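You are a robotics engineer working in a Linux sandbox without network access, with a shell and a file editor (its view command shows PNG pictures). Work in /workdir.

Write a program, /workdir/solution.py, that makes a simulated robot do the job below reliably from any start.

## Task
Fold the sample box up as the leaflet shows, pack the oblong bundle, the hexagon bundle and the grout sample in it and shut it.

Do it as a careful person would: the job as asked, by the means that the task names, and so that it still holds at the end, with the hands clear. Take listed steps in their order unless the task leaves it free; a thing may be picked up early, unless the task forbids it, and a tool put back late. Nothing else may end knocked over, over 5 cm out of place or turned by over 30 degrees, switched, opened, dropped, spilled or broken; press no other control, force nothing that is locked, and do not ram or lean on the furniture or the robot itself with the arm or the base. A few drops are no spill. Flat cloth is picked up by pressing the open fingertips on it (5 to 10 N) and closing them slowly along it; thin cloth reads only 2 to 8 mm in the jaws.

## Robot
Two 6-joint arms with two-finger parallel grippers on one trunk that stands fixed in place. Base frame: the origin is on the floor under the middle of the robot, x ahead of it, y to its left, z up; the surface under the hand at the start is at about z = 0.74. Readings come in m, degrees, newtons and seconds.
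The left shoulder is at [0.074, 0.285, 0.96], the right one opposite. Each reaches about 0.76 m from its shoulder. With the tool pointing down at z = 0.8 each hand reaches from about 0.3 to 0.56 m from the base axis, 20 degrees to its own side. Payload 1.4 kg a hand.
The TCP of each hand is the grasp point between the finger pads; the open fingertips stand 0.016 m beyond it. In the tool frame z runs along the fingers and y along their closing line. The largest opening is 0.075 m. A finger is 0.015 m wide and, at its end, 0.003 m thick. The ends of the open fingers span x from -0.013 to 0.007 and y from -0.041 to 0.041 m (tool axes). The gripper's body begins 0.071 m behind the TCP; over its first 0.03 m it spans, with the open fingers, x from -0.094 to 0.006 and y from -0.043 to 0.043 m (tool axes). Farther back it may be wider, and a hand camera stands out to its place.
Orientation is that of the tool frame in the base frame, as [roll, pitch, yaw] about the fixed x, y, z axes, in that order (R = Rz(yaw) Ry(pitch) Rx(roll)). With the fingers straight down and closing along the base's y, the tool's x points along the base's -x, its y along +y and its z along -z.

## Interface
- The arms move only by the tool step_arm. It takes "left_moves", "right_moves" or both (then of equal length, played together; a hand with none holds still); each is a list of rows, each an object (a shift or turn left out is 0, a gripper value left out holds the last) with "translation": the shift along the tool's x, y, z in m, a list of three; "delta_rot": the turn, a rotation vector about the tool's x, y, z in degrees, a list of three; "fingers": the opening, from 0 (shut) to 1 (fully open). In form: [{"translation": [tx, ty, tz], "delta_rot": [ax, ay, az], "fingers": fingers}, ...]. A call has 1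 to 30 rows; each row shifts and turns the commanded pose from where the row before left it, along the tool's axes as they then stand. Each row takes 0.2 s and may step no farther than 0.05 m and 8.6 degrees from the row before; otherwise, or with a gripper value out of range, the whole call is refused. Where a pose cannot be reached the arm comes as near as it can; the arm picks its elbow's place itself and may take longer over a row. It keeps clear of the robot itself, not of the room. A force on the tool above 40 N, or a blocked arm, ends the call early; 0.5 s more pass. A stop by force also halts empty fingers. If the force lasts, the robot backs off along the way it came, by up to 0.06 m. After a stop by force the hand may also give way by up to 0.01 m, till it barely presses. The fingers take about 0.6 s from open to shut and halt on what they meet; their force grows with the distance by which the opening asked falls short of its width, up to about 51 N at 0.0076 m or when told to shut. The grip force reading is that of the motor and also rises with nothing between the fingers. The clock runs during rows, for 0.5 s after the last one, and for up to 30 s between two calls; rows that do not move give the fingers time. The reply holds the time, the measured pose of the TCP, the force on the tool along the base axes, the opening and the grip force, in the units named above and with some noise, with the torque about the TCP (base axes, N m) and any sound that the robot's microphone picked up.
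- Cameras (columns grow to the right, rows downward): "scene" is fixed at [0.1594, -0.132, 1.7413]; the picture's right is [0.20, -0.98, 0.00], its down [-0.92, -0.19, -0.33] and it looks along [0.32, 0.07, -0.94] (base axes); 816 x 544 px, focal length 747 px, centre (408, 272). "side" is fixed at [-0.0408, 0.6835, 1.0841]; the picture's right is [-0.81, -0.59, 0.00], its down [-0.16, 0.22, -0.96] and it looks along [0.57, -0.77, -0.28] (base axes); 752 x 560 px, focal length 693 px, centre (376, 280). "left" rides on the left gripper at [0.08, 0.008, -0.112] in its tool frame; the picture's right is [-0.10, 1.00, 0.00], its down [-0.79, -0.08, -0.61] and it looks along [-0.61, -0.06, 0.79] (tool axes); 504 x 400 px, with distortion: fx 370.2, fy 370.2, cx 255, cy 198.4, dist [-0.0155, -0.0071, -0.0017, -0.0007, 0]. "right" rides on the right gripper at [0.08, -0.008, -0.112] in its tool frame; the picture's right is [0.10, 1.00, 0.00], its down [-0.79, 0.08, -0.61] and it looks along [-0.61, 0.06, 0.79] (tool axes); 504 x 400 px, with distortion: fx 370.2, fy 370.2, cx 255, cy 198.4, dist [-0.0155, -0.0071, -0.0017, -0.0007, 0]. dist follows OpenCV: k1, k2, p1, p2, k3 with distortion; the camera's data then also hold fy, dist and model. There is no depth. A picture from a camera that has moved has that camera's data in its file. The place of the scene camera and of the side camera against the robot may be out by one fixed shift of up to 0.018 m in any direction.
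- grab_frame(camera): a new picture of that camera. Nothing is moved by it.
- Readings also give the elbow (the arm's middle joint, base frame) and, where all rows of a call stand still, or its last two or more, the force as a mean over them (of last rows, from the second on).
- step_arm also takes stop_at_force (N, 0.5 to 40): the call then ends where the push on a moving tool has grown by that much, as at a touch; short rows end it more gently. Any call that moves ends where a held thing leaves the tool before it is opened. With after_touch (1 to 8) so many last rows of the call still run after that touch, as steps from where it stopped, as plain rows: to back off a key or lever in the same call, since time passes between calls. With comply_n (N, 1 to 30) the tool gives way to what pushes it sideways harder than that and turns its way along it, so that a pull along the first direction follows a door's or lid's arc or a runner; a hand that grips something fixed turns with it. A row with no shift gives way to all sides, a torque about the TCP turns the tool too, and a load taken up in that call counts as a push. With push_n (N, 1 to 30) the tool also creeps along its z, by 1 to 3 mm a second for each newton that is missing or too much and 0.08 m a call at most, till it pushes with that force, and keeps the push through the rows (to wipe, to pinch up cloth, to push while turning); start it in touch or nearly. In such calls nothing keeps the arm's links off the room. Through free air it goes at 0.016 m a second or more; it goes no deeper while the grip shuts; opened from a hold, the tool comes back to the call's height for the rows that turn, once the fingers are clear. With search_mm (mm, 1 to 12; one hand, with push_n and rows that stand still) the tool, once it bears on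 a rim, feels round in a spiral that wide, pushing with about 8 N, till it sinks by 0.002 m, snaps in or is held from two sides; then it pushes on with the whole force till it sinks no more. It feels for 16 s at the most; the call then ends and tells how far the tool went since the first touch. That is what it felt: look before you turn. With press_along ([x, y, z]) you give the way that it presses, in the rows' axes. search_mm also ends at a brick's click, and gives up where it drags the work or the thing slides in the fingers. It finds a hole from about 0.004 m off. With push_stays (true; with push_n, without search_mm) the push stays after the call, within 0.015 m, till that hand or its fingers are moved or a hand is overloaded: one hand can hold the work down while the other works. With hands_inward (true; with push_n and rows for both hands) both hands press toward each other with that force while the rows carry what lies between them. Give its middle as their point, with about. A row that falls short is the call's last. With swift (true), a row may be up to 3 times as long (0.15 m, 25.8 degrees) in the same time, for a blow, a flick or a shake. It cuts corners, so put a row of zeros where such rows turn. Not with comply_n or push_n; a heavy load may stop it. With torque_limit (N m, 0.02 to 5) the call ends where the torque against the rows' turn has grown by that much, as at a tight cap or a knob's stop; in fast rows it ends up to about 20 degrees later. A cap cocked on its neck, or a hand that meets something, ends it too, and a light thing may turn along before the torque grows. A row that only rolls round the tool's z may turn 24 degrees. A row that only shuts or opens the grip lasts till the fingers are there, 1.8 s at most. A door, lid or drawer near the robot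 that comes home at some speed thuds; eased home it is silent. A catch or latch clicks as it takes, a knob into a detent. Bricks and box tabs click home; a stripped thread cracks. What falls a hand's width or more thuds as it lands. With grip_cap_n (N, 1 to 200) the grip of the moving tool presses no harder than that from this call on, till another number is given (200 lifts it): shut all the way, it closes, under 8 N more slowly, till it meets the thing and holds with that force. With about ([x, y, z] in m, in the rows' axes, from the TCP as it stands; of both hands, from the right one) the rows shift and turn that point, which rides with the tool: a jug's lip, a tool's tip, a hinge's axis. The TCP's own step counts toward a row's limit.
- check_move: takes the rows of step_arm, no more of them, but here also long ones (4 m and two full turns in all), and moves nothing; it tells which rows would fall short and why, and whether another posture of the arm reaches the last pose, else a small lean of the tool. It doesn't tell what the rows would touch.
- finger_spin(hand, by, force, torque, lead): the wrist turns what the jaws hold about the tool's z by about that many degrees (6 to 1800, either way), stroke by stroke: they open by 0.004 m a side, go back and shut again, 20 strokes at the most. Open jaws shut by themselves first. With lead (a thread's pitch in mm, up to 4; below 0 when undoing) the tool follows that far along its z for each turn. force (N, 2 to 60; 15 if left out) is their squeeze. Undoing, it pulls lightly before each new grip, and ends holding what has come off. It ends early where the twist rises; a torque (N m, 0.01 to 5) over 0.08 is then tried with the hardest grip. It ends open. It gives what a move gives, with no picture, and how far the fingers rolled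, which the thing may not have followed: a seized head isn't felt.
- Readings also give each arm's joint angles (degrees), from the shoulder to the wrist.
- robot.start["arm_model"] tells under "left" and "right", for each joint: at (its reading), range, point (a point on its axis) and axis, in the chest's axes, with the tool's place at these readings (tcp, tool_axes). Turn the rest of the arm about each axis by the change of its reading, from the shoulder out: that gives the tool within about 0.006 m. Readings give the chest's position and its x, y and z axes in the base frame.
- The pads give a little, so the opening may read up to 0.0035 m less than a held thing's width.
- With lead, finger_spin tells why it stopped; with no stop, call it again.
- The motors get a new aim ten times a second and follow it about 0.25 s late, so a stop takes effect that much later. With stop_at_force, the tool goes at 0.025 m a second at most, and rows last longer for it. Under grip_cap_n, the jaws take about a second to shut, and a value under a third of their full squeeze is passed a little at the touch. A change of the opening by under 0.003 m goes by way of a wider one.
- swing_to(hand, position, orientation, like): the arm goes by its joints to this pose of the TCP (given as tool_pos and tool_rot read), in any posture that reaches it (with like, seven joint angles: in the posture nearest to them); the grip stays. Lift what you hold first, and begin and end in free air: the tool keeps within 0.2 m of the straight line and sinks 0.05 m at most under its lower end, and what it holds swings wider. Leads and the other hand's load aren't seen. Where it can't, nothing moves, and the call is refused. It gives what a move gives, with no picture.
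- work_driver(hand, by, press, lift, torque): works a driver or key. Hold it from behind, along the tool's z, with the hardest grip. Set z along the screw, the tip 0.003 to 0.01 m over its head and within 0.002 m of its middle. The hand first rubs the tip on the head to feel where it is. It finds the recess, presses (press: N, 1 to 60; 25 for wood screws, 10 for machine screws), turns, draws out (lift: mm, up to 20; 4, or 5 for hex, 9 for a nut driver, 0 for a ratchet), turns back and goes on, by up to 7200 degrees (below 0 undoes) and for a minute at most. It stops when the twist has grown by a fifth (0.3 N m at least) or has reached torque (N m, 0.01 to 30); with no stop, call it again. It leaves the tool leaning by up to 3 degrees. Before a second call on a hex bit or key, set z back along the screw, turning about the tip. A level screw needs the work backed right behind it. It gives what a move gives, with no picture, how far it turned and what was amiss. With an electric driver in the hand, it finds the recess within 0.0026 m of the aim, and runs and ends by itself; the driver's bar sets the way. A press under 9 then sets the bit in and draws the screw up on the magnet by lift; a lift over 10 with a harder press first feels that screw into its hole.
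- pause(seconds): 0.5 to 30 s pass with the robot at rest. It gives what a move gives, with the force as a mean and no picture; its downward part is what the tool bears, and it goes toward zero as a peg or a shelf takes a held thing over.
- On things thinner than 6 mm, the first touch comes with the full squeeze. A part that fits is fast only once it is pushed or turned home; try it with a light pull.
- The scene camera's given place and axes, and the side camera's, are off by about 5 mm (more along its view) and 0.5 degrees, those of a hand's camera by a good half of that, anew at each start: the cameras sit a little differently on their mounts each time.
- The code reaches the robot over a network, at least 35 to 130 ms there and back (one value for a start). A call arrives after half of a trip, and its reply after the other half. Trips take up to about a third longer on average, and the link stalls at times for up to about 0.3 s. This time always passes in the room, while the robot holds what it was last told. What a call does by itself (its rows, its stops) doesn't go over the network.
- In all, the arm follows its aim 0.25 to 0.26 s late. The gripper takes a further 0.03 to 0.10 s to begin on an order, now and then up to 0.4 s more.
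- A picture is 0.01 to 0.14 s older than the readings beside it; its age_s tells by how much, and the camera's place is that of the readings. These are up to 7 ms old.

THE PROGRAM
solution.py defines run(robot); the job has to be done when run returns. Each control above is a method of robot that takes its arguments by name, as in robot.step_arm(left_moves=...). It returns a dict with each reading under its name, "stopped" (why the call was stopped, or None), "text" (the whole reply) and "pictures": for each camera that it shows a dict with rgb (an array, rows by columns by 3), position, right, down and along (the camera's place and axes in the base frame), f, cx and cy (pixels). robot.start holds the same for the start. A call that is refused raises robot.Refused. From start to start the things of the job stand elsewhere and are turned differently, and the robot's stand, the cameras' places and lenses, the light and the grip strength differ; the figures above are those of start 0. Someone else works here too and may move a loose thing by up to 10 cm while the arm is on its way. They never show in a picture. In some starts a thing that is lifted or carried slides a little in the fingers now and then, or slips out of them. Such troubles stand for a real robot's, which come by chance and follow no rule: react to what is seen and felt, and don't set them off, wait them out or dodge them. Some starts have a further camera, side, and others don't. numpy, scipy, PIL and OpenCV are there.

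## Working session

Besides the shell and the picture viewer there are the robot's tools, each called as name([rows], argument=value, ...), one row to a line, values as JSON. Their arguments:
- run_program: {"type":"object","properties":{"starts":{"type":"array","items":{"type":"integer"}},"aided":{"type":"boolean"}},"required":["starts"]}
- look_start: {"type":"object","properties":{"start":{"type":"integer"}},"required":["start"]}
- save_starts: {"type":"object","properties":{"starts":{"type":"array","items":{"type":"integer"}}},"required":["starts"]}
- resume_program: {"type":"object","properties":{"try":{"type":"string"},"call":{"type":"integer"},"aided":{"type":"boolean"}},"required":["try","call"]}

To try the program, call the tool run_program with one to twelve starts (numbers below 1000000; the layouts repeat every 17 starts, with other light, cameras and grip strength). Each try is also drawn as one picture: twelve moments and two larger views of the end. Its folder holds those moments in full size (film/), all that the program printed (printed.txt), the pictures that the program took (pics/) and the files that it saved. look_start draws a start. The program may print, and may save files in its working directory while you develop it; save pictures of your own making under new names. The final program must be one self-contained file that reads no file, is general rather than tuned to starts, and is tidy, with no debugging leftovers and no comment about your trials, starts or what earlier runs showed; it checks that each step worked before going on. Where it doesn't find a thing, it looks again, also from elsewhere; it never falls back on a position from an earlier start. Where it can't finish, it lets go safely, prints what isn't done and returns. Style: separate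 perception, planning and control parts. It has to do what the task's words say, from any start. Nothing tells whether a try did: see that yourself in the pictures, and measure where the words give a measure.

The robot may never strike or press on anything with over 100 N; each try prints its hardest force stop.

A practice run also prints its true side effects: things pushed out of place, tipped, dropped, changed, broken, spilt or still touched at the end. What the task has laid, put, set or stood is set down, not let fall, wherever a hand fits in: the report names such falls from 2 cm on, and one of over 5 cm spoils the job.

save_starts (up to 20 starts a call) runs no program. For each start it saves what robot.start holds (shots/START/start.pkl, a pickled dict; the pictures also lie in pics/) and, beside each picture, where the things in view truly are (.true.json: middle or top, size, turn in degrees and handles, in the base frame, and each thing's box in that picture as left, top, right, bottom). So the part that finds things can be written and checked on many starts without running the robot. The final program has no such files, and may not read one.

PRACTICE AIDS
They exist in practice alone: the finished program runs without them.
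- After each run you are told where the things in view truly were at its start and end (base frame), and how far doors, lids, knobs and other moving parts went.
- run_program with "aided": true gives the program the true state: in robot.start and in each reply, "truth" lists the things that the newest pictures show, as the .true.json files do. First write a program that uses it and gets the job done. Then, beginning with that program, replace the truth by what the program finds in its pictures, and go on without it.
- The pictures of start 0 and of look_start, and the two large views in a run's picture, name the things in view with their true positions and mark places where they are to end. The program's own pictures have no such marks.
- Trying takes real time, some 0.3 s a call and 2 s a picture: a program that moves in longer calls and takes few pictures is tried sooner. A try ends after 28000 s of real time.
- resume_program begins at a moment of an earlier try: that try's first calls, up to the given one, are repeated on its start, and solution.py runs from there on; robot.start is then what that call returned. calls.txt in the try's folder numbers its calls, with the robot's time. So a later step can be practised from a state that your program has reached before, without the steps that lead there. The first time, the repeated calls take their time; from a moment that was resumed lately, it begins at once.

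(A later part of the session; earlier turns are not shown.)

```bash
cd /workdir; cat dev/plan.py | head -c 29000
```

```text
# ----------------------------------------------------------------------------- planning: what is in the way

BASES = {"left": np.array([0.06, 0.3, 0.92]), "right": np.array([0.06, -0.3, 0.92])}
FINGER_BALLS = len(finger_balls(0))
HAND_BALLS = FINGER_BALLS + len(BODY)


def block(frame, low, high):
    """A box as six planes (normal, offset)."""
    normals = np.vstack([frame[:3, :3].T, -frame[:3, :3].T])
    return np.column_stack([normals, normals @ frame[:3, 3] + np.r_[high, -np.array(low)]])


TRUNK = block(np.eye(4), (-0.1, -0.45, 0), (0.172, 0.45, 0.895))


def gaps(balls, solids):
    """The least room between each set of balls (..., n, 4) and the solids."""
    if not len(solids):
        return np.ones(balls.shape[:-2])
    planes = np.float32(solids).transpose(1, 0, 2)
    centres = np.float32(balls[..., :3]).reshape(-1, 3)
    beyond = centres @ planes[0, :, :3].T - planes[0, :, 3]
    for plane in planes[1:]:
        np.maximum(beyond, centres @ plane[:, :3].T - plane[:, 3], out=beyond)
    return (beyond.min(1).reshape(balls.shape[:-1]) - balls[..., 3]).min(-1)


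def ball_gaps(sets, others):
    """The least room between each set of balls (..., n, 4) and other balls (m, 4)."""
    a, b = np.float32(sets).reshape(-1, 4), np.float32(others)
    square = (a[:, :3] ** 2).sum(1)[:, None] + (b[:, :3] ** 2).sum(1) - 2 * a[:, :3] @ b[:, :3].T
    return ((np.sqrt(np.maximum(square, 0)) - b[:, 3]).min(1) - a[:, 3]).reshape(sets.shape[:-1]).min(-1)


def shortfall(value, least, ample):
    """A cost that is 0 where the value is ample, 1 where it just does, and endless below."""
    return np.where(value < least, np.inf, np.clip((ample - value) / (ample - least), 0, 1) ** 2)


class Scene:
    """The arms, the table, the leaflet, the loose things and the box, as the planner takes them."""

    def __init__(self, arms, eye, table, leaflet, things, box, angles, whim=0, bumps=0):
        self.arms, self.eye, self.table, self.leaflet = arms, eye, table, leaflet
        self.things, self.box, self.angles, self.whim, self.loads = things, box, angles, whim, {}
        self.wary = 0.02 * min(bumps, 3)
        deep, wide, high = LEAFLET
        stand = block(leaflet, (0, -wide / 2 - 0.015, 0), (deep, wide / 2 + 0.015, high))
        for row, x in ((0, deep), (3, 0)):
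            normal = leaflet[:3, :3] @ unit([high * np.sign(x - deep / 2), 0, deep / 2])
            stand[row] = [*normal, normal @ apply(leaflet, [x, 0, 0])]
        corner = find_corner(table)
        self.walls = [block(corner, (-0.015, -2, -1), (2, 3, 2)), block(corner, (-3, -2, -1), (2, 0.02, 2))]
        self.fixed = [stand, block(np.eye(4), (-0.1, -0.45, 0.8), (0.172, 0.45, 0.895)), *self.walls]
        self.top = block(np.eye(4), (-1, -2, 0), (2, 2, TABLE))

    def but(self, **changes):
        other = copy.copy(self)
        other.__dict__.update(changes)
        return other

    def on_table(self, points):
        """How far inside the table's outline these points lie."""
        inward = unit(np.roll(self.table, -1, 0) - self.table)[:, ::-1] * [-1, 1]
        return (points[..., :2] @ inward.T - (inward * self.table).sum(1)).min(-1)

    def loose(self):
        """The things that are not in the box."""
        return {name: frame for name, frame in self.things.items()
                if np.abs(apply(inv(self.box), frame[:3, 3])[:2]).max() > 0.07}

    def solids(self, angles=None, touched=()):
        """The solids that the fingers must keep off, and those that they may touch."""
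        frames = panel_frames({**self.angles, **(angles or {})})
        parts = {name: block(self.box @ frames[name], [*ring.min(0), 0], [*ring.max(0), CARD])
                 for name, (*_, ring) in PANELS.items()}
        parts.update({name: block(frame, -ITEMS[name] / 2, ITEMS[name] / 2) for name, frame in self.things.items()})
        flat = [name for name in frames if apply(frames[name], at_height(PANELS[name][3], 0))[:, 2].max() < 0.006]
        touched = {*touched, *(flat if "table" in touched else ())}
        parts["table"] = self.top
        return (self.fixed + [solid for name, solid in parts.items() if name not in touched],
                [solid for name, solid in parts.items() if name in touched])

    def balls(self, hand, tools, width):
        parts = [hand_balls(tools, width), arm_balls(self.arms[hand].inverse(tools)[2])]
        return np.concatenate(parts + ([carried(tools, self.loads[hand])] if hand in self.loads else []), 1)

    def room(self, hand, balls, angles=None, touched=()):
        """Room around the fingers and around the rest of the arm."""
        off, met = self.solids(angles, touched)
        trunk = np.concatenate([balls[:, HAND_BALLS:HAND_BALLS + 5], np.tile([*BASES[hand], 0.05], (len(balls), 1, 1))], 1)
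        body = balls[:, FINGER_BALLS:HAND_BALLS]
        own = np.linalg.norm(body[:, :, None, :3] - trunk[:, None, :, :3], axis=3) - body[..., 3:] - trunk[:, None, :, 3]
        rest = np.minimum(gaps(balls[:, FINGER_BALLS:], off + met), own.min((1, 2)) - 0.012)
        return gaps(balls[:, :FINGER_BALLS], off), rest


# ----------------------------------------------------------------------------- planning: choosing how to hold the hands

class Option:
    """One hand's way through a piece of work: its key poses in the box frame and what they were made from."""

    def __init__(self, hand, cost, keys, balls, made_of):
        self.hand, self.cost, self.keys, self.made_of = hand, cost, keys, made_of
        self.balls = self.sweeps = balls


def orientations(tilts, turns=16):
    """Tool axes for fingers that point down, leaning by these angles toward all sides."""
    around = [turn(Z, a) for a in np.arange(turns) * 360 / turns]
    leans = [side @ turn(Y, tilt) @ -Z for tilt in tilts for side in (around if tilt else around[:1])]
    return np.array([aim(along, side @ X) for along in leans for side in around])


def tool_poses(axes, tips, tip=(0, 0, TIP)):
    """Poses with these axes that put a point of the tool at these places."""
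    T = np.zeros((*np.broadcast_shapes(axes.shape[:-2], tips.shape[:-1]), 4, 4))
    T[..., :3, :3], T[..., :3, 3], T[..., 3, 3] = axes, tips - axes @ np.array(tip, float), 1
    return T


def raised(tools, by):
    return shifted(tools, by * Z)


def strain_cost(scene, hand, tools, press):
    """Pressing down needs a command far beyond the hand, which must stay in range and off the robot."""
    arm = scene.arms[hand]
    command = arm.strained(tools, -press * Z)
    way = np.linalg.norm(command[:, :3, 3] - tools[:, :3, 3], axis=1)
    angle = np.degrees(Rot.from_matrix(command[:, :3, :3] @ tools[:, :3, :3].transpose(0, 2, 1)).magnitude())
    room = gaps(carried(command, BODY), [TRUNK])
    return shortfall(-np.maximum(way / 0.125, angle / 23), -1, -0.6) + shortfall(room, 0.005, 0.02 + scene.wary) + \
        shortfall(arm.inverse(command)[1], 1, 6)


def options(scene, keys, checks, cost, made_of, hands=HANDS, count=12, tried=260, press=0.0, pressing=(-1,)):
    """The best and unlike ones among many ways (n, k, 4, 4); checks tell each key's width, creases and contacts.
    After a failed try the scene's whim stirs the costs, so that the next one goes another way."""
    found = []
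    cost = cost + 0.35 * min(scene.whim, 2) * np.random.default_rng(scene.whim).random(len(cost))
    for hand in hands:
        index = np.flatnonzero(np.isfinite(cost))
        tools = scene.box @ keys[index]
        joints, margin, skeleton = scene.arms[hand].inverse(tools)
        joints, shape = joints.reshape(*tools.shape[:2], 6), tools.shape[:2]
        total = cost[index] + shortfall(margin.reshape(shape).min(1, initial=90), 5, 22)
        total[np.abs(np.diff(joints, axis=1)).max((1, 2), initial=0) > 100] = np.inf
        able = np.isfinite(total)
        if press and able.any():
            total[able] += np.max([strain_cost(scene, hand, tools[able, k], press) for k in pressing], 0)
        marks = np.concatenate([tools[:, 1, :3, 3] + tools[:, 1, :3, :3] @ p for p in ([0.08, 0, -0.11], [-0.04, 0, -0.17])], 1)
        best = unlike(total, marks, tried, 0.03)
        if not len(best):
            continue
        balls, fingers, rest = [], [], []
        for k, (width, angles, touched) in enumerate(checks):
            balls.append(scene.balls(hand, tools[best, k], width))
            for values, value in zip((fingers, rest), scene.room(hand, balls[-1], angles, touched)):
                values.append(value)
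        total = total[best] + shortfall(np.min(fingers, 0), 0.002, 0.012) + shortfall(np.min(rest, 0), 0.005, 0.025)
        found += [Option(hand, total[i], keys[index[best[i]]], np.concatenate([b[i] for b in balls]), made_of[index[best[i]]])
                  for i in unlike(total, marks[best], count, 0.05)]
    return sorted(found, key=lambda option: option.cost)


def unlike(cost, marks, count, apart):
    cost, chosen = cost.copy(), []
    while len(chosen) < count and np.isfinite(cost).any():
        chosen.append(int(cost.argmin()))
        cost[((marks - marks[chosen[-1]]) ** 2).sum(1) < apart ** 2] = np.inf
    return np.array(chosen, int)


def best_alone(found):
    return min(((option.cost, option) for option in found), key=lambda plan: plan[0], default=(np.inf, None))


def best_pair(scene, workers, holders, extra=lambda worker, holder: 0.0):
    """The worker and the holder that keep clear of each other at the least cost, with that cost."""
    best = (np.inf, None, None)
    for worker in workers:
        others = [(h, worker.cost + h.cost + extra(worker, h)) for h in holders if h.hand != worker.hand]
        others = [(holder, cost) for holder, cost in others if cost < best[0]]
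        for first in range(0, len(others), 20):
            batch = [(holder, cost) for holder, cost in others[first:first + 20] if cost < best[0]]
            if batch:
                room = ball_gaps(np.array([holder.balls[::2] for holder, _ in batch]), worker.balls[::2])
                for (holder, cost), penalty in zip(batch, 2 * shortfall(room, 0.022 + scene.wary / 2, 0.07 + scene.wary)):
                    best = min(best, (cost + penalty, worker, holder), key=lambda pair: pair[0])
    return best


# ----------------------------------------------------------------------------- planning: folds

HOVER, JAWS, HOLD_PRESS, ROLL_PRESS, NIP_PRESS = 0.085, 0.03, 18.0, 26.0, 27.0
_up = np.arange(0, 60, 1.5)
_thick = 2.3 + 0.16 * _up + 0.21 * np.maximum(_up - 28, 0)
SHUT_FINGERS = np.vstack([np.column_stack([x, side * y, -_up]) for side in (-1, 1)
                          for x, y in ((6.3 + 0.04 * _up, _thick), (-6 - 0.78 * _up, 2.3 + 0.06 * _up))]) / 1000
LEANS = orientations((0, 8, 16, 24, 32, 40))
HOLDS = orientations((0, 12, 24, 36, 45), 12)


def tilt_of(axes):
    return np.degrees(np.arccos(np.clip(-axes[..., 2, 2], -1, 1)))


def leading(axes, way, up):
    """The point of the shut fingers, so far above their lowest, that lies farthest along this way."""
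    points = np.einsum("nij,mj->nmi", axes, SHUT_FINGERS)
    height = points[..., 2] - points[..., 2].min(1, keepdims=True)
    pick = np.where(np.abs(height - up) < 0.0016, points @ way, -1).argmax(1)
    return points[np.arange(len(axes)), pick]


class Fold:
    """A panel that is pushed round or pinched near a place on its free edge."""

    def __init__(self, crease, panel, edge, outward, places, depth=0.014, roll=29):
        self.crease, self.panel, self.places, self.depth, self.roll = crease, panel, places, depth, roll
        self.edge, self.outward = np.array([*edge, 0.0]), np.array([*outward, 0.0])
        self.along = np.abs(np.cross(self.outward, Z))
        self.family = [n for n, carried in zip(PANELS, EDGES.carried_by[crease]) if carried]

    def states(self, now, over, count):
        """The creases as the panel is pushed round; those between it and the pushed edge give a little."""
        start, between = now[self.crease], self.family[1:self.family.index(self.panel) + 1]
        return [{**now, self.crease: x, **{name: now[name] + 11 * min((x - start) / 15, 1) for name in between}}
                for x in np.linspace(start, over, count)]

    def corner(self, angles, place):
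        return apply(panel_frames(angles)[self.panel], self.edge + np.multiply.outer(place, self.along))

    def at_edge(self, axes, angles, place, depth):
        """Fingertip places that bring the fingers' side against the edge, with their end this far below it."""
        corner = self.corner(angles, place)
        return corner - (1 - self.along) * leading(axes, -self.outward, min(depth, max(corner[..., 2].min() - 0.001, 0)))

    def on_face(self, axes, angles, place, depth, tips=None):
        """Fingertip places that touch the outer face; or, for given places, how deep they would sink into it."""
        frame, ring = panel_frames(angles)[self.panel], PANELS[self.panel][3]
        spot = self.edge - depth * self.outward + np.multiply.outer(place, self.along) if tips is None else \
            apply(inv(frame), tips)
        points = np.einsum("nij,mj->nmi", frame[:3, :3].T @ axes, SHUT_FINGERS) + spot[:, None]
        over = ((points[..., :2] > ring.min(0) + 0.001) & (points[..., :2] < ring.max(0) - 0.001)).all(2)
        over &= (points - self.edge) @ self.outward < -0.001
        sunk = np.where(over, points[..., 2], -1).max(1)
        return apply(frame, spot - sunk[:, None] * Z) if tips is None else sunk

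    def tips(self, axes, angles, place, depth):
        """Fingertip places that touch the panel without sliding on it as it turns."""
        face = self.on_face(axes, angles, place, depth)
        if (panel_frames(angles)[self.panel][:3, :3] @ self.outward) @ self.outward < -0.2:
            return face
        edge = self.at_edge(axes, angles, place, depth)
        return np.where((self.on_face(axes, angles, place, depth, edge) > 0.001)[:, None], face, edge)

    def normal(self, angles):
        return panel_frames(angles)[self.panel][:3, 2]

    def ramp(self, axes):
        """By how many degrees the fingers' leading side slopes up under a low edge."""
        low, high = (leading(axes, -self.outward, up) for up in (0.006, 0.02))
        return np.degrees(np.arctan2((high - low) @ self.outward, 0.014))

    def push(self, angles, rest, ramp):
        """The force that holds the panel at these angles, no steeper than friction on the fingers allows."""
        way, steepest = self.normal(angles), np.radians(ramp + 20)
        if way[2] > np.sin(steepest):
            way = np.sin(steepest) * Z - np.cos(steepest) * self.outward
        frames, (_, point, axis, _) = panel_frames(angles), PANELS[self.crease]
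        arm = apply(frames[self.panel], self.edge - self.depth / 2 * self.outward) - apply(frames[self.crease], [*point, 0])
        lever = np.cross(arm, way) @ frames[self.crease][:3, :3] @ axis
        return way * crease_moment(self.crease, angles[self.crease], rest) / max(lever, 0.02)


FOLDS = {"flap": Fold("flap", "flap", (0, FLAP_END), (0, 1), (-0.045, 0, 0.045)),
         "front": Fold("front", "inner", (0, INNER_END), (0, -1), (-0.015, 0.015), 0.016, 34),
         "back": Fold("back", "lid", (0, FLAP_V + CARD / 2), (0, 1), (-0.05, 0, 0.05), 0.03)}
for _side, _s in (("near", -1), ("far", 1)):
    FOLDS[_side] = Fold(_side, _side, (_s * (HALF_U + WALL), 0), (_s, 0), (-0.055, 0, 0.055), 0.016)
    _name = _side + " wing"
    FOLDS[_name] = Fold(_name, _name, (_s * WING_END, 0), (_s, 0), (0.2, 0.225, 0.248), 0.012)
    for _name, _t in ((_side + " front ear", -1), (_side + " back ear", 1)):
        FOLDS[_name] = Fold(_name, _name, (_s * 0.141, 0), (_s, 0), (_t * 0.108, _t * 0.116))


def holders(scene, spots, states, workers):
    """Ways for the workers' other hand to press the box onto the table at one of these places."""
    hands = [hand for hand in HANDS if any(worker.hand != hand for worker in workers)]
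    spots = at_height(spots, CARD)
    spots = spots[scene.on_table(apply(scene.box, spots)) > 0.02]
    axes, tips = np.repeat(HOLDS, len(spots), 0), np.tile(spots, (len(HOLDS), 1))
    lowest = np.repeat(np.einsum("nj,mj->nm", HOLDS[:, 2], SHUT_FINGERS).min(1), len(spots))
    down = tool_poses(axes, tips - lowest[:, None] * Z)
    keys = np.stack([raised(down, HOVER)] + [down] * len(states), 1)
    checks = [(0, None, ())] + [(0, angles, ("table",)) for angles in states]
    found = options(scene, keys, checks, (tilt_of(axes) / 45) ** 2, tips, hands, count=90, tried=320, press=HOLD_PRESS)
    for option in found:
        strained = scene.arms[option.hand].strained(scene.box @ option.keys[1:2], -HOLD_PRESS * Z)
        option.balls = np.vstack([option.balls[:2 * len(option.balls) // len(checks)],
                                  scene.balls(option.hand, strained, 0)[0, FINGER_BALLS:]])
    return found


def straddling(axes, outward, inner_tips, roll, width):
    """Open hands across a crease, rolled inward about the fingertip that stands inside it."""
    axes = turn(np.cross(outward, Z), roll) @ axes
    inner = -np.sign(axes[..., 1] @ outward)[..., None] * axes[..., 1] * width / 2 + TIP * axes[..., 2]
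    return tool_poses(axes, inner_tips + 0.0062 * np.abs(axes[..., 2:, 0]) * Z - inner, (0, 0, 0))


def plan_lift(scene, crease):
    """A hand that stands across the panel's crease, nips its cut edge and rolls it up.
    The nip holds best where the fingertip's square corner is its lowest and meets the edge first."""
    fold = FOLDS[crease]
    stances = [(s, yaw, lean) for s in (-1, 1) for yaw in (8, 2, 15) for lean in (7, 13, 19, 25, 31, 0, -7, -14)]
    level = np.array([aim(-Z, s * fold.along - np.tan(np.radians(yaw)) * fold.outward) @ turn(Y, -lean) for s, yaw, lean in stances])
    places = np.linspace(fold.places[0], fold.places[-1], 5)
    axes = np.repeat(level, len(places), 0)
    tips = fold.edge + (0.006 - OPEN) * fold.outward + np.outer(np.tile(places, len(level)), fold.along) + CARD * Z
    keys = np.stack([straddling(axes, fold.outward, tips, roll, OPEN) for roll in (-3, -3, fold.roll / 2, fold.roll)], 1)
    keys[:, 0, 2, 3] += HOVER
    cost = np.repeat([(lean / 30) ** 2 + abs(yaw - 8) / 20 + 0.9 * (lean <= 0) for _, yaw, lean in stances], len(places))
    cost += shortfall(scene.on_table(apply(scene.box, tips)), 0.015, 0.03)
    checks = [(OPEN, None, ())] + [(OPEN, None, ["table", *fold.family])] * 3
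    return best_alone(options(scene, keys, checks, cost, tips, count=1, press=NIP_PRESS - 1, pressing=(1, -1)))


def grid(us, vs):
    return np.array([(u, v) for u in us for v in vs])


def pushers(scene, fold, states):
    """Shut hands that push a panel through these states."""
    cost = (tilt_of(LEANS) / 45) ** 2 + shortfall(fold.ramp(LEANS), -12, 14)
    leans, cost = LEANS[np.isfinite(cost)], cost[np.isfinite(cost)]
    axes, place = np.repeat(leans, len(fold.places), 0), np.tile(fold.places, len(leans))
    tips = np.stack([fold.tips(axes, state, place, fold.depth) for state in states], 1)
    start = tips[:, 0] + 0.012 * fold.outward
    keys = tool_poses(axes[:, None], np.concatenate([start[:, None], start[:, None], tips], 1))
    keys[:, 0, 2, 3] += np.maximum(HOVER - start[:, 2], 0.04)
    checks = [(0, None, ())] + [(0, state, ["table", *fold.family]) for state in states[:1] + states]
    return options(scene, keys, checks, np.repeat(cost, len(fold.places)), place)


def plan_fold(scene, crease, states):
    """A worker that pushes the panel through these states, and a holder."""
    fold = FOLDS[crease]
    workers = pushers(scene, fold, states)
    if "wing" in crease or crease == "flap":
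        spots = grid((-0.048, -0.02, 0.02, 0.048), (0.178, 0.2, 0.225))
    else:
        spots = grid((-0.05, -0.025, 0, 0.025, 0.05), (-0.042, -0.03) if crease == "back" else (-0.055, -0.025, 0, 0.03, 0.06))
    spots = spots[((at_height(spots, 0) - fold.edge) @ fold.outward > -0.18) | (crease in ("front", "back"))]
    held = holders(scene, spots, [states[0], states[len(states) // 2], states[-1]], workers)
    return best_pair(scene, workers, held, lambda worker, holder: 2 * float(
        shortfall(-abs(holder.made_of @ fold.along - worker.made_of), -0.065, -0.01)))


def is_flat(angles, crease):
    """Whether a panel's edge lies too low for a finger to get under it."""
    return FOLDS[crease].corner(angles, 0.0)[2] < 0.0115


def folding_cost(scene, crease, over):
    lift = plan_lift(scene, crease)[0] if is_flat(scene.angles, crease) else 0.0
    lifted = {**scene.angles, crease: max(scene.angles[crease], 14)}
    return lift + plan_fold(scene, crease, FOLDS[crease].states(lifted, over, 5))[0] if np.isfinite(lift) else lift


def pinching(axes, frame, spot):
    """Tool poses that hold a panel's spot between the fingertips, with these axes in the flat blank."""
    return frame @ tool_poses(axes, spot + CARD / 2 * Z)


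def plan_pinch(scene, crease, states, jaws=JAWS, twist=np.eye(4), shifts=(), pitches=range(-36, 37, 9), count=12):
    """Hands that come down over a standing panel, perhaps askew, and hold it through these states or shifts of the box."""
    fold, depth = FOLDS[crease], 0.02
    grips = np.array([aim(-fold.outward, s * fold.along) @ turn(Y, pitch) for s in (-1, 1) for pitch in pitches])
    axes, place = np.repeat(grips, len(fold.places), 0), np.tile(fold.places, len(grips))
    spots = fold.edge - depth * fold.outward + np.outer(place, fold.along)
    first, *frames = [panel_frames({**scene.angles, **state})[fold.panel] for state in [{}] + states]
    keys = np.stack([pinching(axes, first @ twist, spots + out * fold.outward) for out in (depth + 0.025, 0)] +
                    [pinching(axes, frame, spots) for frame in frames + [shift @ first for shift in shifts]], 1)
    met = [crease] + [name for name in fold.family if scene.angles[name] < 20]
    checks = [(jaws, None, ()), (jaws, None, met)] + [(CARD, state, met) for state in states]
    checks += [(JAWS, None, PANELS)] * len(shifts)
    return options(scene, keys, checks, (axes[:, :, 2] @ fold.along) ** 2, list(zip(axes, spots)), count=count)


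def ear_states(ear, first, goal, count):
    """An ear swings round while its side leans out enough to keep it off the floor."""
    return [{ear: angle, PANELS[ear][0]: 87} for angle in np.linspace(first, goal, count)]


def plan_ear(scene, ear):
    """A worker that pinches an ear and turns it, a holder, how far ahead of the ear the jaws start, and their goal."""
    fold, best = FOLDS[ear], (np.inf, None, None, 0, 0)
    spots = grid((-0.05, 0, 0.05), (-0.165, -0.11, -0.055, 0, 0.055, 0.11, 0.165))
    for goal, lead in ((150, 0), (150, 22), (150, 44), (135, 22)):
        dearer = lead / 60 + (150 - goal) / 12
        states = ear_states(ear, scene.angles[ear] + lead, goal, 5)
        twist = about(fold.edge + np.mean(fold.places) * fold.along + CARD / 2 * Z, PANELS[ear][2], lead)
        workers = plan_pinch(scene, ear, states, ear_jaws(lead), twist, pitches=range(-20, 21, 5))
        if workers and workers[0].cost + dearer < best[0]:
            cost, worker, holder = best_pair(scene, workers, holders(scene, spots, states[::2], workers), lambda worker, holder: float(
                shortfall(-np.linalg.norm(holder.made_of[:2] - worker.keys[4][:2, 3]), -0.35, -0.15)))
            best = min(best, (cost + dearer, worker, holder, lead, goal), key=lambda plan: plan[0])
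    return best


def ear_jaws(lead):
    return JAWS + 0.0007 * lead


def plan_slide(scene, goal):
    """A hand that pinches a standing wall and slides the box to this pose."""
    shifts = [inv(scene.box) @ blend(scene.box, goal, share) for share in (0.5, 1)]
    return best_alone(option for wall in ("near", "far") if scene.angles[wall] > 55
                      for option in plan_pinch(scene, wall, [{}], shifts=shifts, count=1))


def lifting_states(now, count):
    """The lid is lifted by its flap, which opens a little so that the hand need not lean so far."""
    return [{**now, "back": now["back"] + (44 - now["back"]) * share, "lid": now["lid"] + 10 * min(3 * share, 1),
             "flap": now["flap"] - 10 * share} for share in np.linspace(0, 1, count)]


def plan_lid_lift(scene):
    """A worker that pinches the flap and lifts the lid by it, and a holder."""
    states = lifting_states(scene.angles, 3)
    workers = plan_pinch(scene, "flap", states)
    return best_pair(scene, workers, holders(scene, grid((-0.04, 0, 0.04), (-0.02, 0.015, 0.05)), states[::2], workers),
                     lambda worker, holder: 6 * (0.05 - holder.made_of[1]))


RAISED, LOWERED = {"back": 56, "lid": 24}, {"back": 90, "lid": 66}
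TUCK_REACH, TUCK_GRIP = 0.033, 0.028


def raising_states(now, count):
    """The back wall comes upright, and the lid is bent on till it will stay standing."""
    first = FOLDS["back"].states(now, 90, count)
    return first + [{**first[-1], "lid": angle} for angle in np.linspace(first[-1]["lid"], 40, count)[1:]]


def plan_raise(scene):
    return best_alone(pushers(scene, FOLDS["back"], raising_states(scene.angles, 2)))


def tuck_stations(level, place, start):
    """Three lists of stations (poses, opening, force, creases) for an open hand astride the flap's crease: its rear finger
    pulls the lid over, its fore finger bends the flap in behind the front wall, and the rear one presses the lid home."""

    def station(angles, fore=None, bending=False):
        state = {**start, **angles}
        frames = panel_frames(state)
        corner, rear = apply(frames["lid"], [(0, FLAP_V, 0), (0, FLAP_V - TUCK_REACH, 0)])
        rear[1], force = max(rear[1], corner[1]), 1.4 * frames["lid"][:3, 2]
        if bending:
            fore = apply(frames["flap"], [0, FLAP_V + TUCK_GRIP, 0])
            force = force + frames["flap"][:3, 2] * crease_moment("flap", state["flap"], start["flap"]) / TUCK_GRIP
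        line = OPEN * Y if fore is None else rear - fore
        width, lean = np.linalg.norm(line), np.degrees(np.arctan2(line[2], line[1]))
        return straddling(level, -Y, rear + np.outer(place, X), -lean, width), width, force, state

    tucked = start["lid"] > 74 and start["back"] > 74
    press = [station({"back": 90, "lid": lid, "flap": 92}, np.array([0, v, z])) for lid, v, z in
             ((80, -0.085, 0.061), (85, -0.1, 0.062), (91, -0.1, 0.056))]
    if tucked:
        return [station({}), station({"back": 89})], [], press
    bent = max(start["lid"], min(start["lid"] + 6, LOWERED["lid"]))
    pull = [station({"back": start["back"] + share * (90 - start["back"]), "lid": start["lid"] + share * (bent - start["lid"])})
            for share in np.linspace(0, 1, 5)]
    pull += [station({"back": 90, "lid": lid}) for lid in np.linspace(bent, LOWERED["lid"], 5)[1:]]
    tuck = [station({**LOWERED, "flap": flap}, bending=True) for flap in np.linspace(start["flap"] - 8, 110, 6)]
    return pull, tuck + [station({"back": 90, "lid": lid, "flap": 110}, bending=True) for lid in (72, 78)], press


def plan_tuck(scene):
    """A worker that shuts the lid with its flap tucked in, and a holder that backs the box meanwhile."""
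    stances = [(s, pitch, place) for s in (-1, 1) for pitch in range(-28, 29, 7) for place in (-0.03, 0, 0.03)]
    level = np.array([aim(-Z, s * X) @ turn(Y, pitch) for s, pitch, _ in stances])
    place = np.array([place for *_, place in stances])
    pull, tuck, press = tuck_stations(level, place, scene.angles)
    stations = [pull[0], pull[0], pull[len(pull) // 2], pull[-1], (tuck or press)[-1], press[-1]]
    keys = np.stack([tools for tools, *_ in stations], 1)
    keys[:, :2, :3, 3] += [(0, 0.006, 0.065), (0, 0.006, 0)]
    checks = [(OPEN, None, ())] + [(width, state, ("lid", "flap", "near wing", "far wing", *CHAIN)) for _, width, _, state in stations[1:]]
    workers = options(scene, keys, checks, (tilt_of(level) / 50) ** 2 + 6 * np.abs(place), list(zip(level, place)))
    for worker in workers:
        worker.sweeps, worker.balls = worker.balls, worker.balls[len(worker.balls) // 2:]
    wall, lowered = Fold("back", "back", (0, LID_V), (0, 1), (-0.03, 0, 0.03)), scene.but(angles={**scene.angles, **LOWERED})
    axes, place = np.repeat(HOLDS, len(wall.places), 0), np.tile(wall.places, len(HOLDS))
    against = tool_poses(axes, wall.on_face(axes, lowered.angles, place, 0.016))
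    apart = shifted(against, 0.014 * Y)
    checks = [(0, None, ()), (0, None, ()), (0, None, ("back", "lid", "near back ear", "far back ear", "near wing", "far wing"))]
    stops = options(lowered, np.stack([raised(apart, 0.05), apart, against], 1), checks, (tilt_of(axes) / 60) ** 2, place, count=60)
    return best_pair(scene, workers, stops, lambda worker, holder: 25 * abs(holder.made_of - worker.made_of[1]))


def shutting_cost(scene):
    return plan_raise(scene)[0] + plan_tuck(scene.but(angles={**scene.angles, **RAISED}))[0]


CHAIN = ("front", "top", "inner")
ROLL_LEAN, ROLL_REACH, RAIL = 22, 0.03, np.array([-0.09, 0, -0.07])
PRESSING = ((65, 14, 12), (80, 18, 13), (90, 22, 14), (90, 45, 15), (90, 68, 17))
# The creases' angles, the
```

```bash
cd /workdir; cat dev/plan.py | tail -c +28900
```

```text
G = ((65, 14, 12), (80, 18, 13), (90, 22, 14), (90, 45, 15), (90, 68, 17))
# The creases' angles, the hand's lean, the slack of its outer finger, and how far the inner one has slid on.
TUCKING = (((89, 85, 20), 22, 0.014, 0), ((89, 85, 36), 22, 0.006, 0.15), ((89, 84, 50), 20, 0.001, 0.37),
           ((90, 83, 62), 14, 0, 0.63), ((90, 82, 74), 8, 0, 0.85), ((90, 81, 88), 2, 0, 1), ((90, 80, 98), 0, 0, 1))


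def roll_stations(level, place, start):
    """Stations (poses, opening, force, creases): the leading fingertip presses the inner wall over the ears, close to
    its crease so that the top strip bends first, then slides down it while the other finger backs the front wall."""
    fold, first, tucking = FOLDS["front"], [start[name] for name in CHAIN], []
    curled, upright = start["inner"] > 45, level @ turn(Y, -20)
    for angles, lean, slack, slid in TUCKING:
        state, reach = {**start, **dict(zip(CHAIN, angles))}, ROLL_REACH + slid * (0.038 - ROLL_REACH)
        frames, closing, slope = panel_frames(state), turn(X, lean) @ Y, np.radians(sum(angles) - 180)
        tips = apply(frames["inner"], [0, INNER_V - reach, 0] + np.outer(place, X))
        from_knee, normal = tips[0] - apply(frames["front"], [0, TOP_V, 0]), frames["front"][:3, 2]
        width = max(from_knee @ closing, from_knee @ normal / (closing @ normal)) + slack * (not curled)
        force = np.array([0, 2.5 - 2 * slid, -0.22 / reach * (np.cos(slope) + 0.5 * np.sin(slope))])
        axes = upright @ turn(Y, 14 * slid)
        tucking.append((straddling(axes, fold.outward, tips, -lean, width), width, force, state))
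    leaning, width, leading = turn(X, ROLL_LEAN) @ upright, OPEN if curled else tucking[0][1], []
    aside = np.sign(leaning[:, 1:2, 1]) * leaning[:, :, 1] * width / 2
    if curled:
        for share in np.linspace(0, 1, 5):
            state = {**start, "front": start["front"] + share * (90 - start["front"])}
            frame = panel_frames(state)["front"]
            tips = apply(frame, [0, TOP_V + 0.012, 0] + np.outer(place, X))
            tips[:, 1] = np.minimum(tips[:, 1], apply(frame, [0, TOP_V, 0])[1] + 0.002)
            leading.append((tool_poses(leaning, tips + aside), width, 4.5 * share * Y, state))
        return leading + [station for station in tucking if sum(station[3][name] for name in CHAIN) > 100 + sum(first[1:])]
    for angles in (first, *(angles for angles in PRESSING if sum(angles) > sum(first) + 6)):
        state = {**start, **dict(zip(CHAIN, angles))}
        force = (fold.normal(state) - 0.2 * Z + 0.15 * Y) * np.clip((sum(angles) - sum(first)) / 12, 0, 0.2 / (ROLL_REACH + 0.007))
        force *= np.clip((sum(angles) - 60) / 85, 0.45, 1)
        tips = fold.on_face(leaning, state, place, INNER_V - INNER_END - ROLL_REACH)
        leading.append((tool_poses(leaning, tips - aside), width, force, state))
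    return leading + tucking


def bearing(level, place):
    """Hands that straddle the rolled wall with their body's rail on its ridge."""
    rail = np.outer(place + level[:, 0] @ (RAIL - TIP * Z), X) + [0, -EAR_V, WALL + CARD]
    return tool_poses(level, rail, RAIL)


def plan_roll(scene):
    """A worker that rolls the front wall and ends up bearing on its ridge, and a holder."""
    fold = FOLDS["front"]
    stances = [(s, pitch, s * place) for s in (-1, 1) for pitch in (21, 24, 27) for place in (0.015, 0.028, 0.04)]
    level = np.array([aim(-Z, s * X) @ turn(Y, pitch) for s, pitch, _ in stances])
    place = np.array([place for *_, place in stances])
    stations = roll_stations(level, place, scene.angles)
    stations = [stations[i] for i in (0, 0, 2, 4, 6, -4, -1, -1)]
    keys = np.stack([tools for tools, *_ in stations], 1)
    keys[:, -1] = bearing(level, place)
    keys[:, :, :3, 3] += [(0, -0.034, 0.045), (0, -0.014, 0), NONE, NONE, NONE, 0.005 * Z, 0.015 * Z, 0.04 * Z]
    touched = [*fold.family, "near front ear", "far front ear"]
    checks = [(stations[0][1], None, ())] + [(width, state, touched) for _, width, _, state in stations[1:]]
    workers = options(scene, keys, checks, (tilt_of(level) / 60) ** 2, list(zip(level, place)), press=ROLL_PRESS)
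    spots = grid((-0.045, -0.02, 0, 0.02, 0.045), (0.02, 0.04, 0.055))
    held = holders(scene, spots, [stations[1][3], stations[4][3]], workers)
    return best_pair(scene, workers, held, lambda worker, holder: float(shortfall(-abs(holder.made_of[0] - worker.made_of[1]), -0.11, -0.03)))


# ----------------------------------------------------------------------------- planning: where the box is to stand

STANDS = np.array([(x, y, yaw) for x in np.arange(0.29, 0.48, 0.02) for y in np.arange(-0.16, 0.21, 0.03)
                   for yaw in range(-30, 61, 10)])
STAND_SCALE = np.array([1.6, 1.0, 0.0035])
# Stands (x, y, yaw) at which both arms reach a piece of work well; the search for one begins near them.
HANDY = {"near": [(0.41, 0.02, 20), (0.39, 0.03, 40)], "far": [(0.33, 0.02, 20), (0.36, 0.03, 40), (0.33, 0.02, -15)],
         "near front ear": [(0.37, 0.02, 10), (0.4, 0.03, 40)], "far front ear": [(0.36, 0.0, 5), (0.35, -0.08, 35)],
         "near back ear": [(0.38, 0.03, 0), (0.43, 0.06, 20)], "far back ear": [(0.37, 0.04, 5), (0.38, 0.07, 20)],
         "front": [(0.38, 0.01, 0), (0.35, 0.05, 20), (0.39, 0.0, 40)], "roll": [(0.36, -0.02, 5), (0.34, -0.02, 20)],
         "near wing": [(0.43, -0.07, 0), (0.39, -0.14, -10)], "far wing": [(0.41, -0.05, 20), (0.43, 0.0, 40)],
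         "flap": [(0.4, -0.06, 0), (0.42, -0.04, 20)], "lid": [(0.39, 0.0, 0), (0.39, 0.02, -15)],
         "back": [(0.41, 0.0, 20), (0.42, -0.1, 40)], "shut": [(0.39, -0.03, 15)], "pack": [(0.38, -0.04, 20)]}


def standing(stands):
    stands = np.atleast_2d(stands)
    return tool_poses(Rot.from_euler("z", stands[:, 2:], degrees=True).as_matrix(), at_height(stands[:, :2], TABLE), (0, 0, 0))


def stand_of(box):
    return np.array([*box[:2, 3], rotvec(box[:3, :3])[2]])


def free_slides(scene, goals):
    """Which of these stands the box reaches in a straight slide, well on the table and clear of all that is on it."""
    frames = np.array(list(panel_frames(scene.angles).values()))[EDGES.panel[::5]]
    rim = np.einsum("nij,nj->ni", frames[:, :3, :3], at_height(EDGES.point[::5], CARD)) + frames[:, :3, 3]
    feet = at_height(np.vstack([oblong(0.15, 0.13), [(0, 0.2 * (scene.angles["back"] < 10))]]), 0)
    solids = scene.fixed + [block(frame, -ITEMS[name] / 2, ITEMS[name] / 2) for name, frame in scene.loose().items()]

    def rooms(stands):
        edge = carried(standing(stands), at_height(rim, 0.002))
        borne = scene.on_table(carried(standing(stands), at_height(feet, 0))).min(1)
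        return np.stack([gaps(edge, solids), borne, edge[..., 0].min(1) - 0.06], 1)

    here = stand_of(scene.box)
    free = np.flatnonzero((rooms(goals) > 0.018).all(1))
    for share in (0.12, 0.25, 0.4, 0.6, 0.8):
        free = free[(rooms(here + share * (goals[free] - here)) > np.minimum(rooms(here) - 0.002, 0.014)).all(1)] if len(free) else free
    return np.isin(np.arange(len(goals)), free)


def plan_stand(scene, work, cost_of, good, tried=16):
    """The stand to slide the box to for a piece of work, or None if it does as well where it is."""
    best = (cost_of(scene), None)
    if best[0] < good + 0.5 or max(scene.angles["near"], scene.angles["far"]) < 55:
        return None
    apart = lambda stand: np.linalg.norm((STANDS - stand) * STAND_SCALE, axis=1)
    order = np.min([apart(stand) + 0.02 * k for k, stand in enumerate(HANDY[work])], 0) + 0.12 * apart(stand_of(scene.box))
    order[~free_slides(scene, STANDS)] = np.inf
    for k, stand in enumerate(STANDS[unlike(order, STANDS * STAND_SCALE, tried, 0.045)]):
        cost = cost_of(scene.but(box=standing(stand)[0]))
        if cost + 0.5 < best[0]:
            best = (cost + 0.5, stand)
        if best[0] < good + 0.5 + 0.12 * k:
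            break
    return best[1]


# ----------------------------------------------------------------------------- planning: the loose things

GRIP_TURNS = {"oblong bundle": 2, "hexagon bundle": 6, "grout sample": 18}
SLOT_V = {"oblong bundle": 0.01, "hexagon bundle": 0.04, "grout sample": -0.023}
WORK_MIDDLE = np.array([0.38, 0.0])


def grasps(name):
    """Open hands around a thing, in its own frame, and what each costs."""
    count, height = GRIP_TURNS[name], ITEMS[name][2]
    axes = np.array([turn(Z, 360 * k / count) @ turn(X, roll) @ aim(-Z, X) @ turn(Y, pitch)
                     for k in range(count) for pitch in range(-49, 36, 7) for roll in (-8, 0, 8)])
    tips = np.outer(0.005 + np.abs(axes[:, 2, :2]) @ [0.0062, OPEN / 2], Z)
    middle = axes @ [-0.39, 0, -1]
    tips -= middle * [1, 1, 0] * (0.55 * height - tips[:, 2:]) / middle[:, 2:]
    return tool_poses(axes, tips - height / 2 * Z), (tilt_of(axes) / 50) ** 2 + 6 * np.abs(axes[:, 2, 1])


def drawn_back(tools):
    return raised(tools @ pose(p=-0.03 * Z), 0.025)


def plan_carry(scene, name, goals, dear, height):
    """A hand that picks a thing up, and its way of setting it down at the best of these poses (in the box frame)."""
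    holds, cost = grasps(name)
    tools = inv(scene.box) @ scene.things[name] @ holds
    checks = [(OPEN, None, ()), (OPEN, None, ("table", name))]
    best, ajar = (np.inf, None, None), ITEMS[name][1] + 0.009
    for pick in options(scene, np.stack([drawn_back(tools), tools], 1), checks, cost, holds, count=10):
        if pick.cost < best[0]:
            down = goals @ pick.made_of
            keys = np.stack([raised(down, height), raised(down, 0.03), down], 1)
            clear = [(ajar, None, (name,))] * 2 + [(ajar, None, ("table", name))]
            cost, put = best_alone(options(scene, keys, clear, dear, goals, [pick.hand], count=1, tried=60))
            best = min(best, (pick.cost + cost, pick, put), key=lambda plan: plan[0])
    return best


def plan_parking(scene, name):
    """Carry a thing out of the way of the folding, to where a hand can take it straight from above."""
    spots = GRID[::6, ::6].reshape(-1, 3) + ITEMS[name][2] / 2 * Z
    others = scene.but(things={k: frame for k, frame in scene.things.items() if k != name})
    reach = np.min([np.linalg.norm(spots[:, :2] - base[:2], axis=1) for base in BASES.values()], 0)
    radius = ITEMS[name][0] / 2
    cost = 3 * shortfall(np.linalg.norm(spots[:, :2] - WORK_MIDDLE, axis=1), 0.2, 0.46) + shortfall(-reach, -0.55, -0.43)
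    cost += shortfall(reach, 0.25, 0.32) + shortfall(scene.on_table(spots), radius + 0.02, radius + 0.08) + (spots[:, 1] > 0)
    cost += shortfall(gaps(at_height(spots, radius)[:, None], others.solids()[0][:-1]), 0.02, 0.06)
    cost += shortfall(gaps(at_height(spots, 0)[:, None], scene.walls), 0.07, 0.11)
    index = unlike(cost, spots, 8, 0.05)
    if not len(index):
        return np.inf, None, None
    goals = np.array([pose(turn(Z, yaw), spots[i]) for i in index for yaw in range(0, 360, 20)])
    return plan_carry(scene, name, inv(scene.box) @ goals, np.repeat(cost[index], 18), 0.045)


def plan_packing(scene, name):
    """Carry a thing into the box: the oblong bundle along one side, the two others along the other one."""
    packed = [apply(inv(scene.box), frame[:3, 3])[0] * (1 if (k == name or "oblong bundle" not in (k, name)) else -1)
              for k, frame in scene.things.items() if k != name and k not in scene.loose()]
    yaws = (90, 270) if name == "oblong bundle" else range(0, 360, 10)
    goals = np.array([pose(turn(Z, yaw), [0.036 * side, SLOT_V[name], CARD + ITEMS[name][2] / 2])
                      for side in (np.sign(packed[:1]) if packed else (-1, 1)) for yaw in yaws])
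    return plan_carry(scene, name, goals, np.zeros(len(goals)), 0.075)


# ----------------------------------------------------------------------------- planning: looking, and ways through free air

OUTLOOKS = np.array([turn(Z, azimuth) @ turn(Y, elevation) @ aim(X, -Y) @ turn(Z, roll) for azimuth in range(0, 360, 15)
                     for elevation in (28, 40, 52, 66, 80) for roll in (-50, -25, 0, 25, 50)])


def plan_watch(scene, hand, mount, target, now, avoid=None, distance=0.33):
    """A pose from which the hand's camera sees the target, clear of other balls and of the scene camera's view;
    failing that, one in which the hand is just out of the way."""
    scales, own = np.repeat([0.8, 1.0, 1.25, 1.5, 1.8], len(OUTLOOKS)), np.sign(BASES[hand][1])
    axes = np.tile(OUTLOOKS, (5, 1, 1))
    watching = tool_poses(axes, target - distance * scales[:, None] * axes[:, :, 2], (0, 0, 0)) @ inv(mount)
    resting = np.array([pose(turn(Z, yaw) @ aim(-Z, -X), (x, own * y, z)) for yaw in (-45, 0, 45) for x in (0.26, 0.33, 0.4)
                        for y in (0.2, 0.27, 0.34, 0.45, 0.55) for z in (0.9, 1.0, 1.08)])
    sight = np.array([[*(target + s * (scene.eye - target)), 0.1 * (1 - s)] for s in np.arange(0.1, 0.6, 0.06)])
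    for tools, cost in ((watching, np.abs(scales - 1)), (resting, 0.0)):
        joints, margin, skeleton = scene.arms[hand].inverse(tools)
        cost = cost + shortfall(margin, 8, 25) + np.abs(joints - scene.arms[hand].inverse(now)[0]).max(1) / 150
        cost += shortfall(tools[:, 2, 3] - TABLE, 0.075, 0.12) + (tilt_of(tools) / 60) ** 2
        cost += shortfall(tools[:, 0, 3], 0.22, 0.28) + shortfall(tools[:, 1, 3] * own, -0.02, 0.1)
        cost += shortfall(gaps(arm_balls(skeleton), scene.walls), 0.015, 0.03)
        index = unlike(cost, np.column_stack([(tools @ mount)[:, :3, 3], tools[:, :3, 3]]), 250, 0.05)
        if not len(index):
            continue
        balls = scene.balls(hand, tools[index], OPEN)
        cost = cost[index] + shortfall(np.minimum(*scene.room(hand, balls)), 0.015, 0.05)
        cost += np.clip(-ball_gaps(balls[:, FINGER_BALLS:], sight) / 0.1, 0, None)
        if avoid is not None:
            cost += 6 * shortfall(ball_gaps(balls[:, FINGER_BALLS - 8:], avoid[::2]), 0.04, 0.18)
        if np.isfinite(cost.min()):
            return tools[index[cost.argmin()]]
    return None


def plan_travel(scene, now, goals, widths, random):
    """Some routes, each of equally long lists of poses, that take the hands to their goals clear of everything."""
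    joints = {h: [scene.arms[h].inverse(T)[0][0] for T in (now[h], goals.get(h, now[h]))] for h in HANDS}

    def sample(ways):
        stations = [dict(zip(HANDS, pair)) for pair in zip(*(ways[h] for h in HANDS))]
        tools = {h: [now[h]] for h in HANDS}
        for a, b in zip(stations, stations[1:]):
            count = int(max(np.abs(a[h] - b[h]).max() for h in HANDS) / 5) + 1
            for h in HANDS:
                tools[h] += [scene.arms[h].forward(a[h] + (b[h] - a[h]) * (i + 1) / count) for i in range(count)]
        return {h: np.array(tools[h]) for h in HANDS}

    def room(tools):
        balls = {h: scene.balls(h, tools[h], widths[h]) for h in HANDS}
        between = np.array([ball_gaps(a[::2], b[::2]) for a, b in zip(*balls.values())]) - 0.025 - scene.wary
        rooms = [between] + [value for h in HANDS for value in scene.room(h, balls[h])]
        return min((values - min(0.02, values[0] - 0.003, values[-1] - 0.003)).min() for values in rooms)

    def detour(h, spread):
        a, b = joints[h]
        out = np.sign(BASES[h][1]) * np.sign(scene.arms[h].axis[0, 2])
        via = (a + b) / 2 + spread * (np.array([22 * out, -14, -2, 8, 0, 0]) + random.normal(size=6) * [18, 12, 14, 18, 20, 30])
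        return np.clip(via, *(scene.arms[h].range + [10, -10]).T)

    tight, given = [], 0
    for attempt in range(120):
        (a, b), (c, d) = joints.values()
        if attempt < 3:
            ways = [([a, b], [c, d]), ([a, b, b], [c, c, d]), ([a, a, b], [c, d, d])][attempt]
        else:
            u, v = (detour(h, min(0.3 + attempt / 40, 1.5)) for h in HANDS)
            ways = [([a, u, b], [c, v, d]), ([a, u, u, b], [c, c, d, d]), ([a, a, b, b], [c, v, v, d]),
                    ([a, u, b], [c, (c + d) / 2, d]), ([a, (a + b) / 2, b], [c, v, d])][attempt % 5]
        tools = sample(dict(zip(HANDS, ways)))
        spare, route = room(tools), {h: list(tools[h][1:]) for h in HANDS}
        if spare >= 0:
            yield route
            given += 1
            if given == 6:
                return
        elif spare > -0.012:
            tight.append((spare, route))
    yield from (route for _, route in sorted(tight, key=lambda pair: -pair[0])[:4])
```

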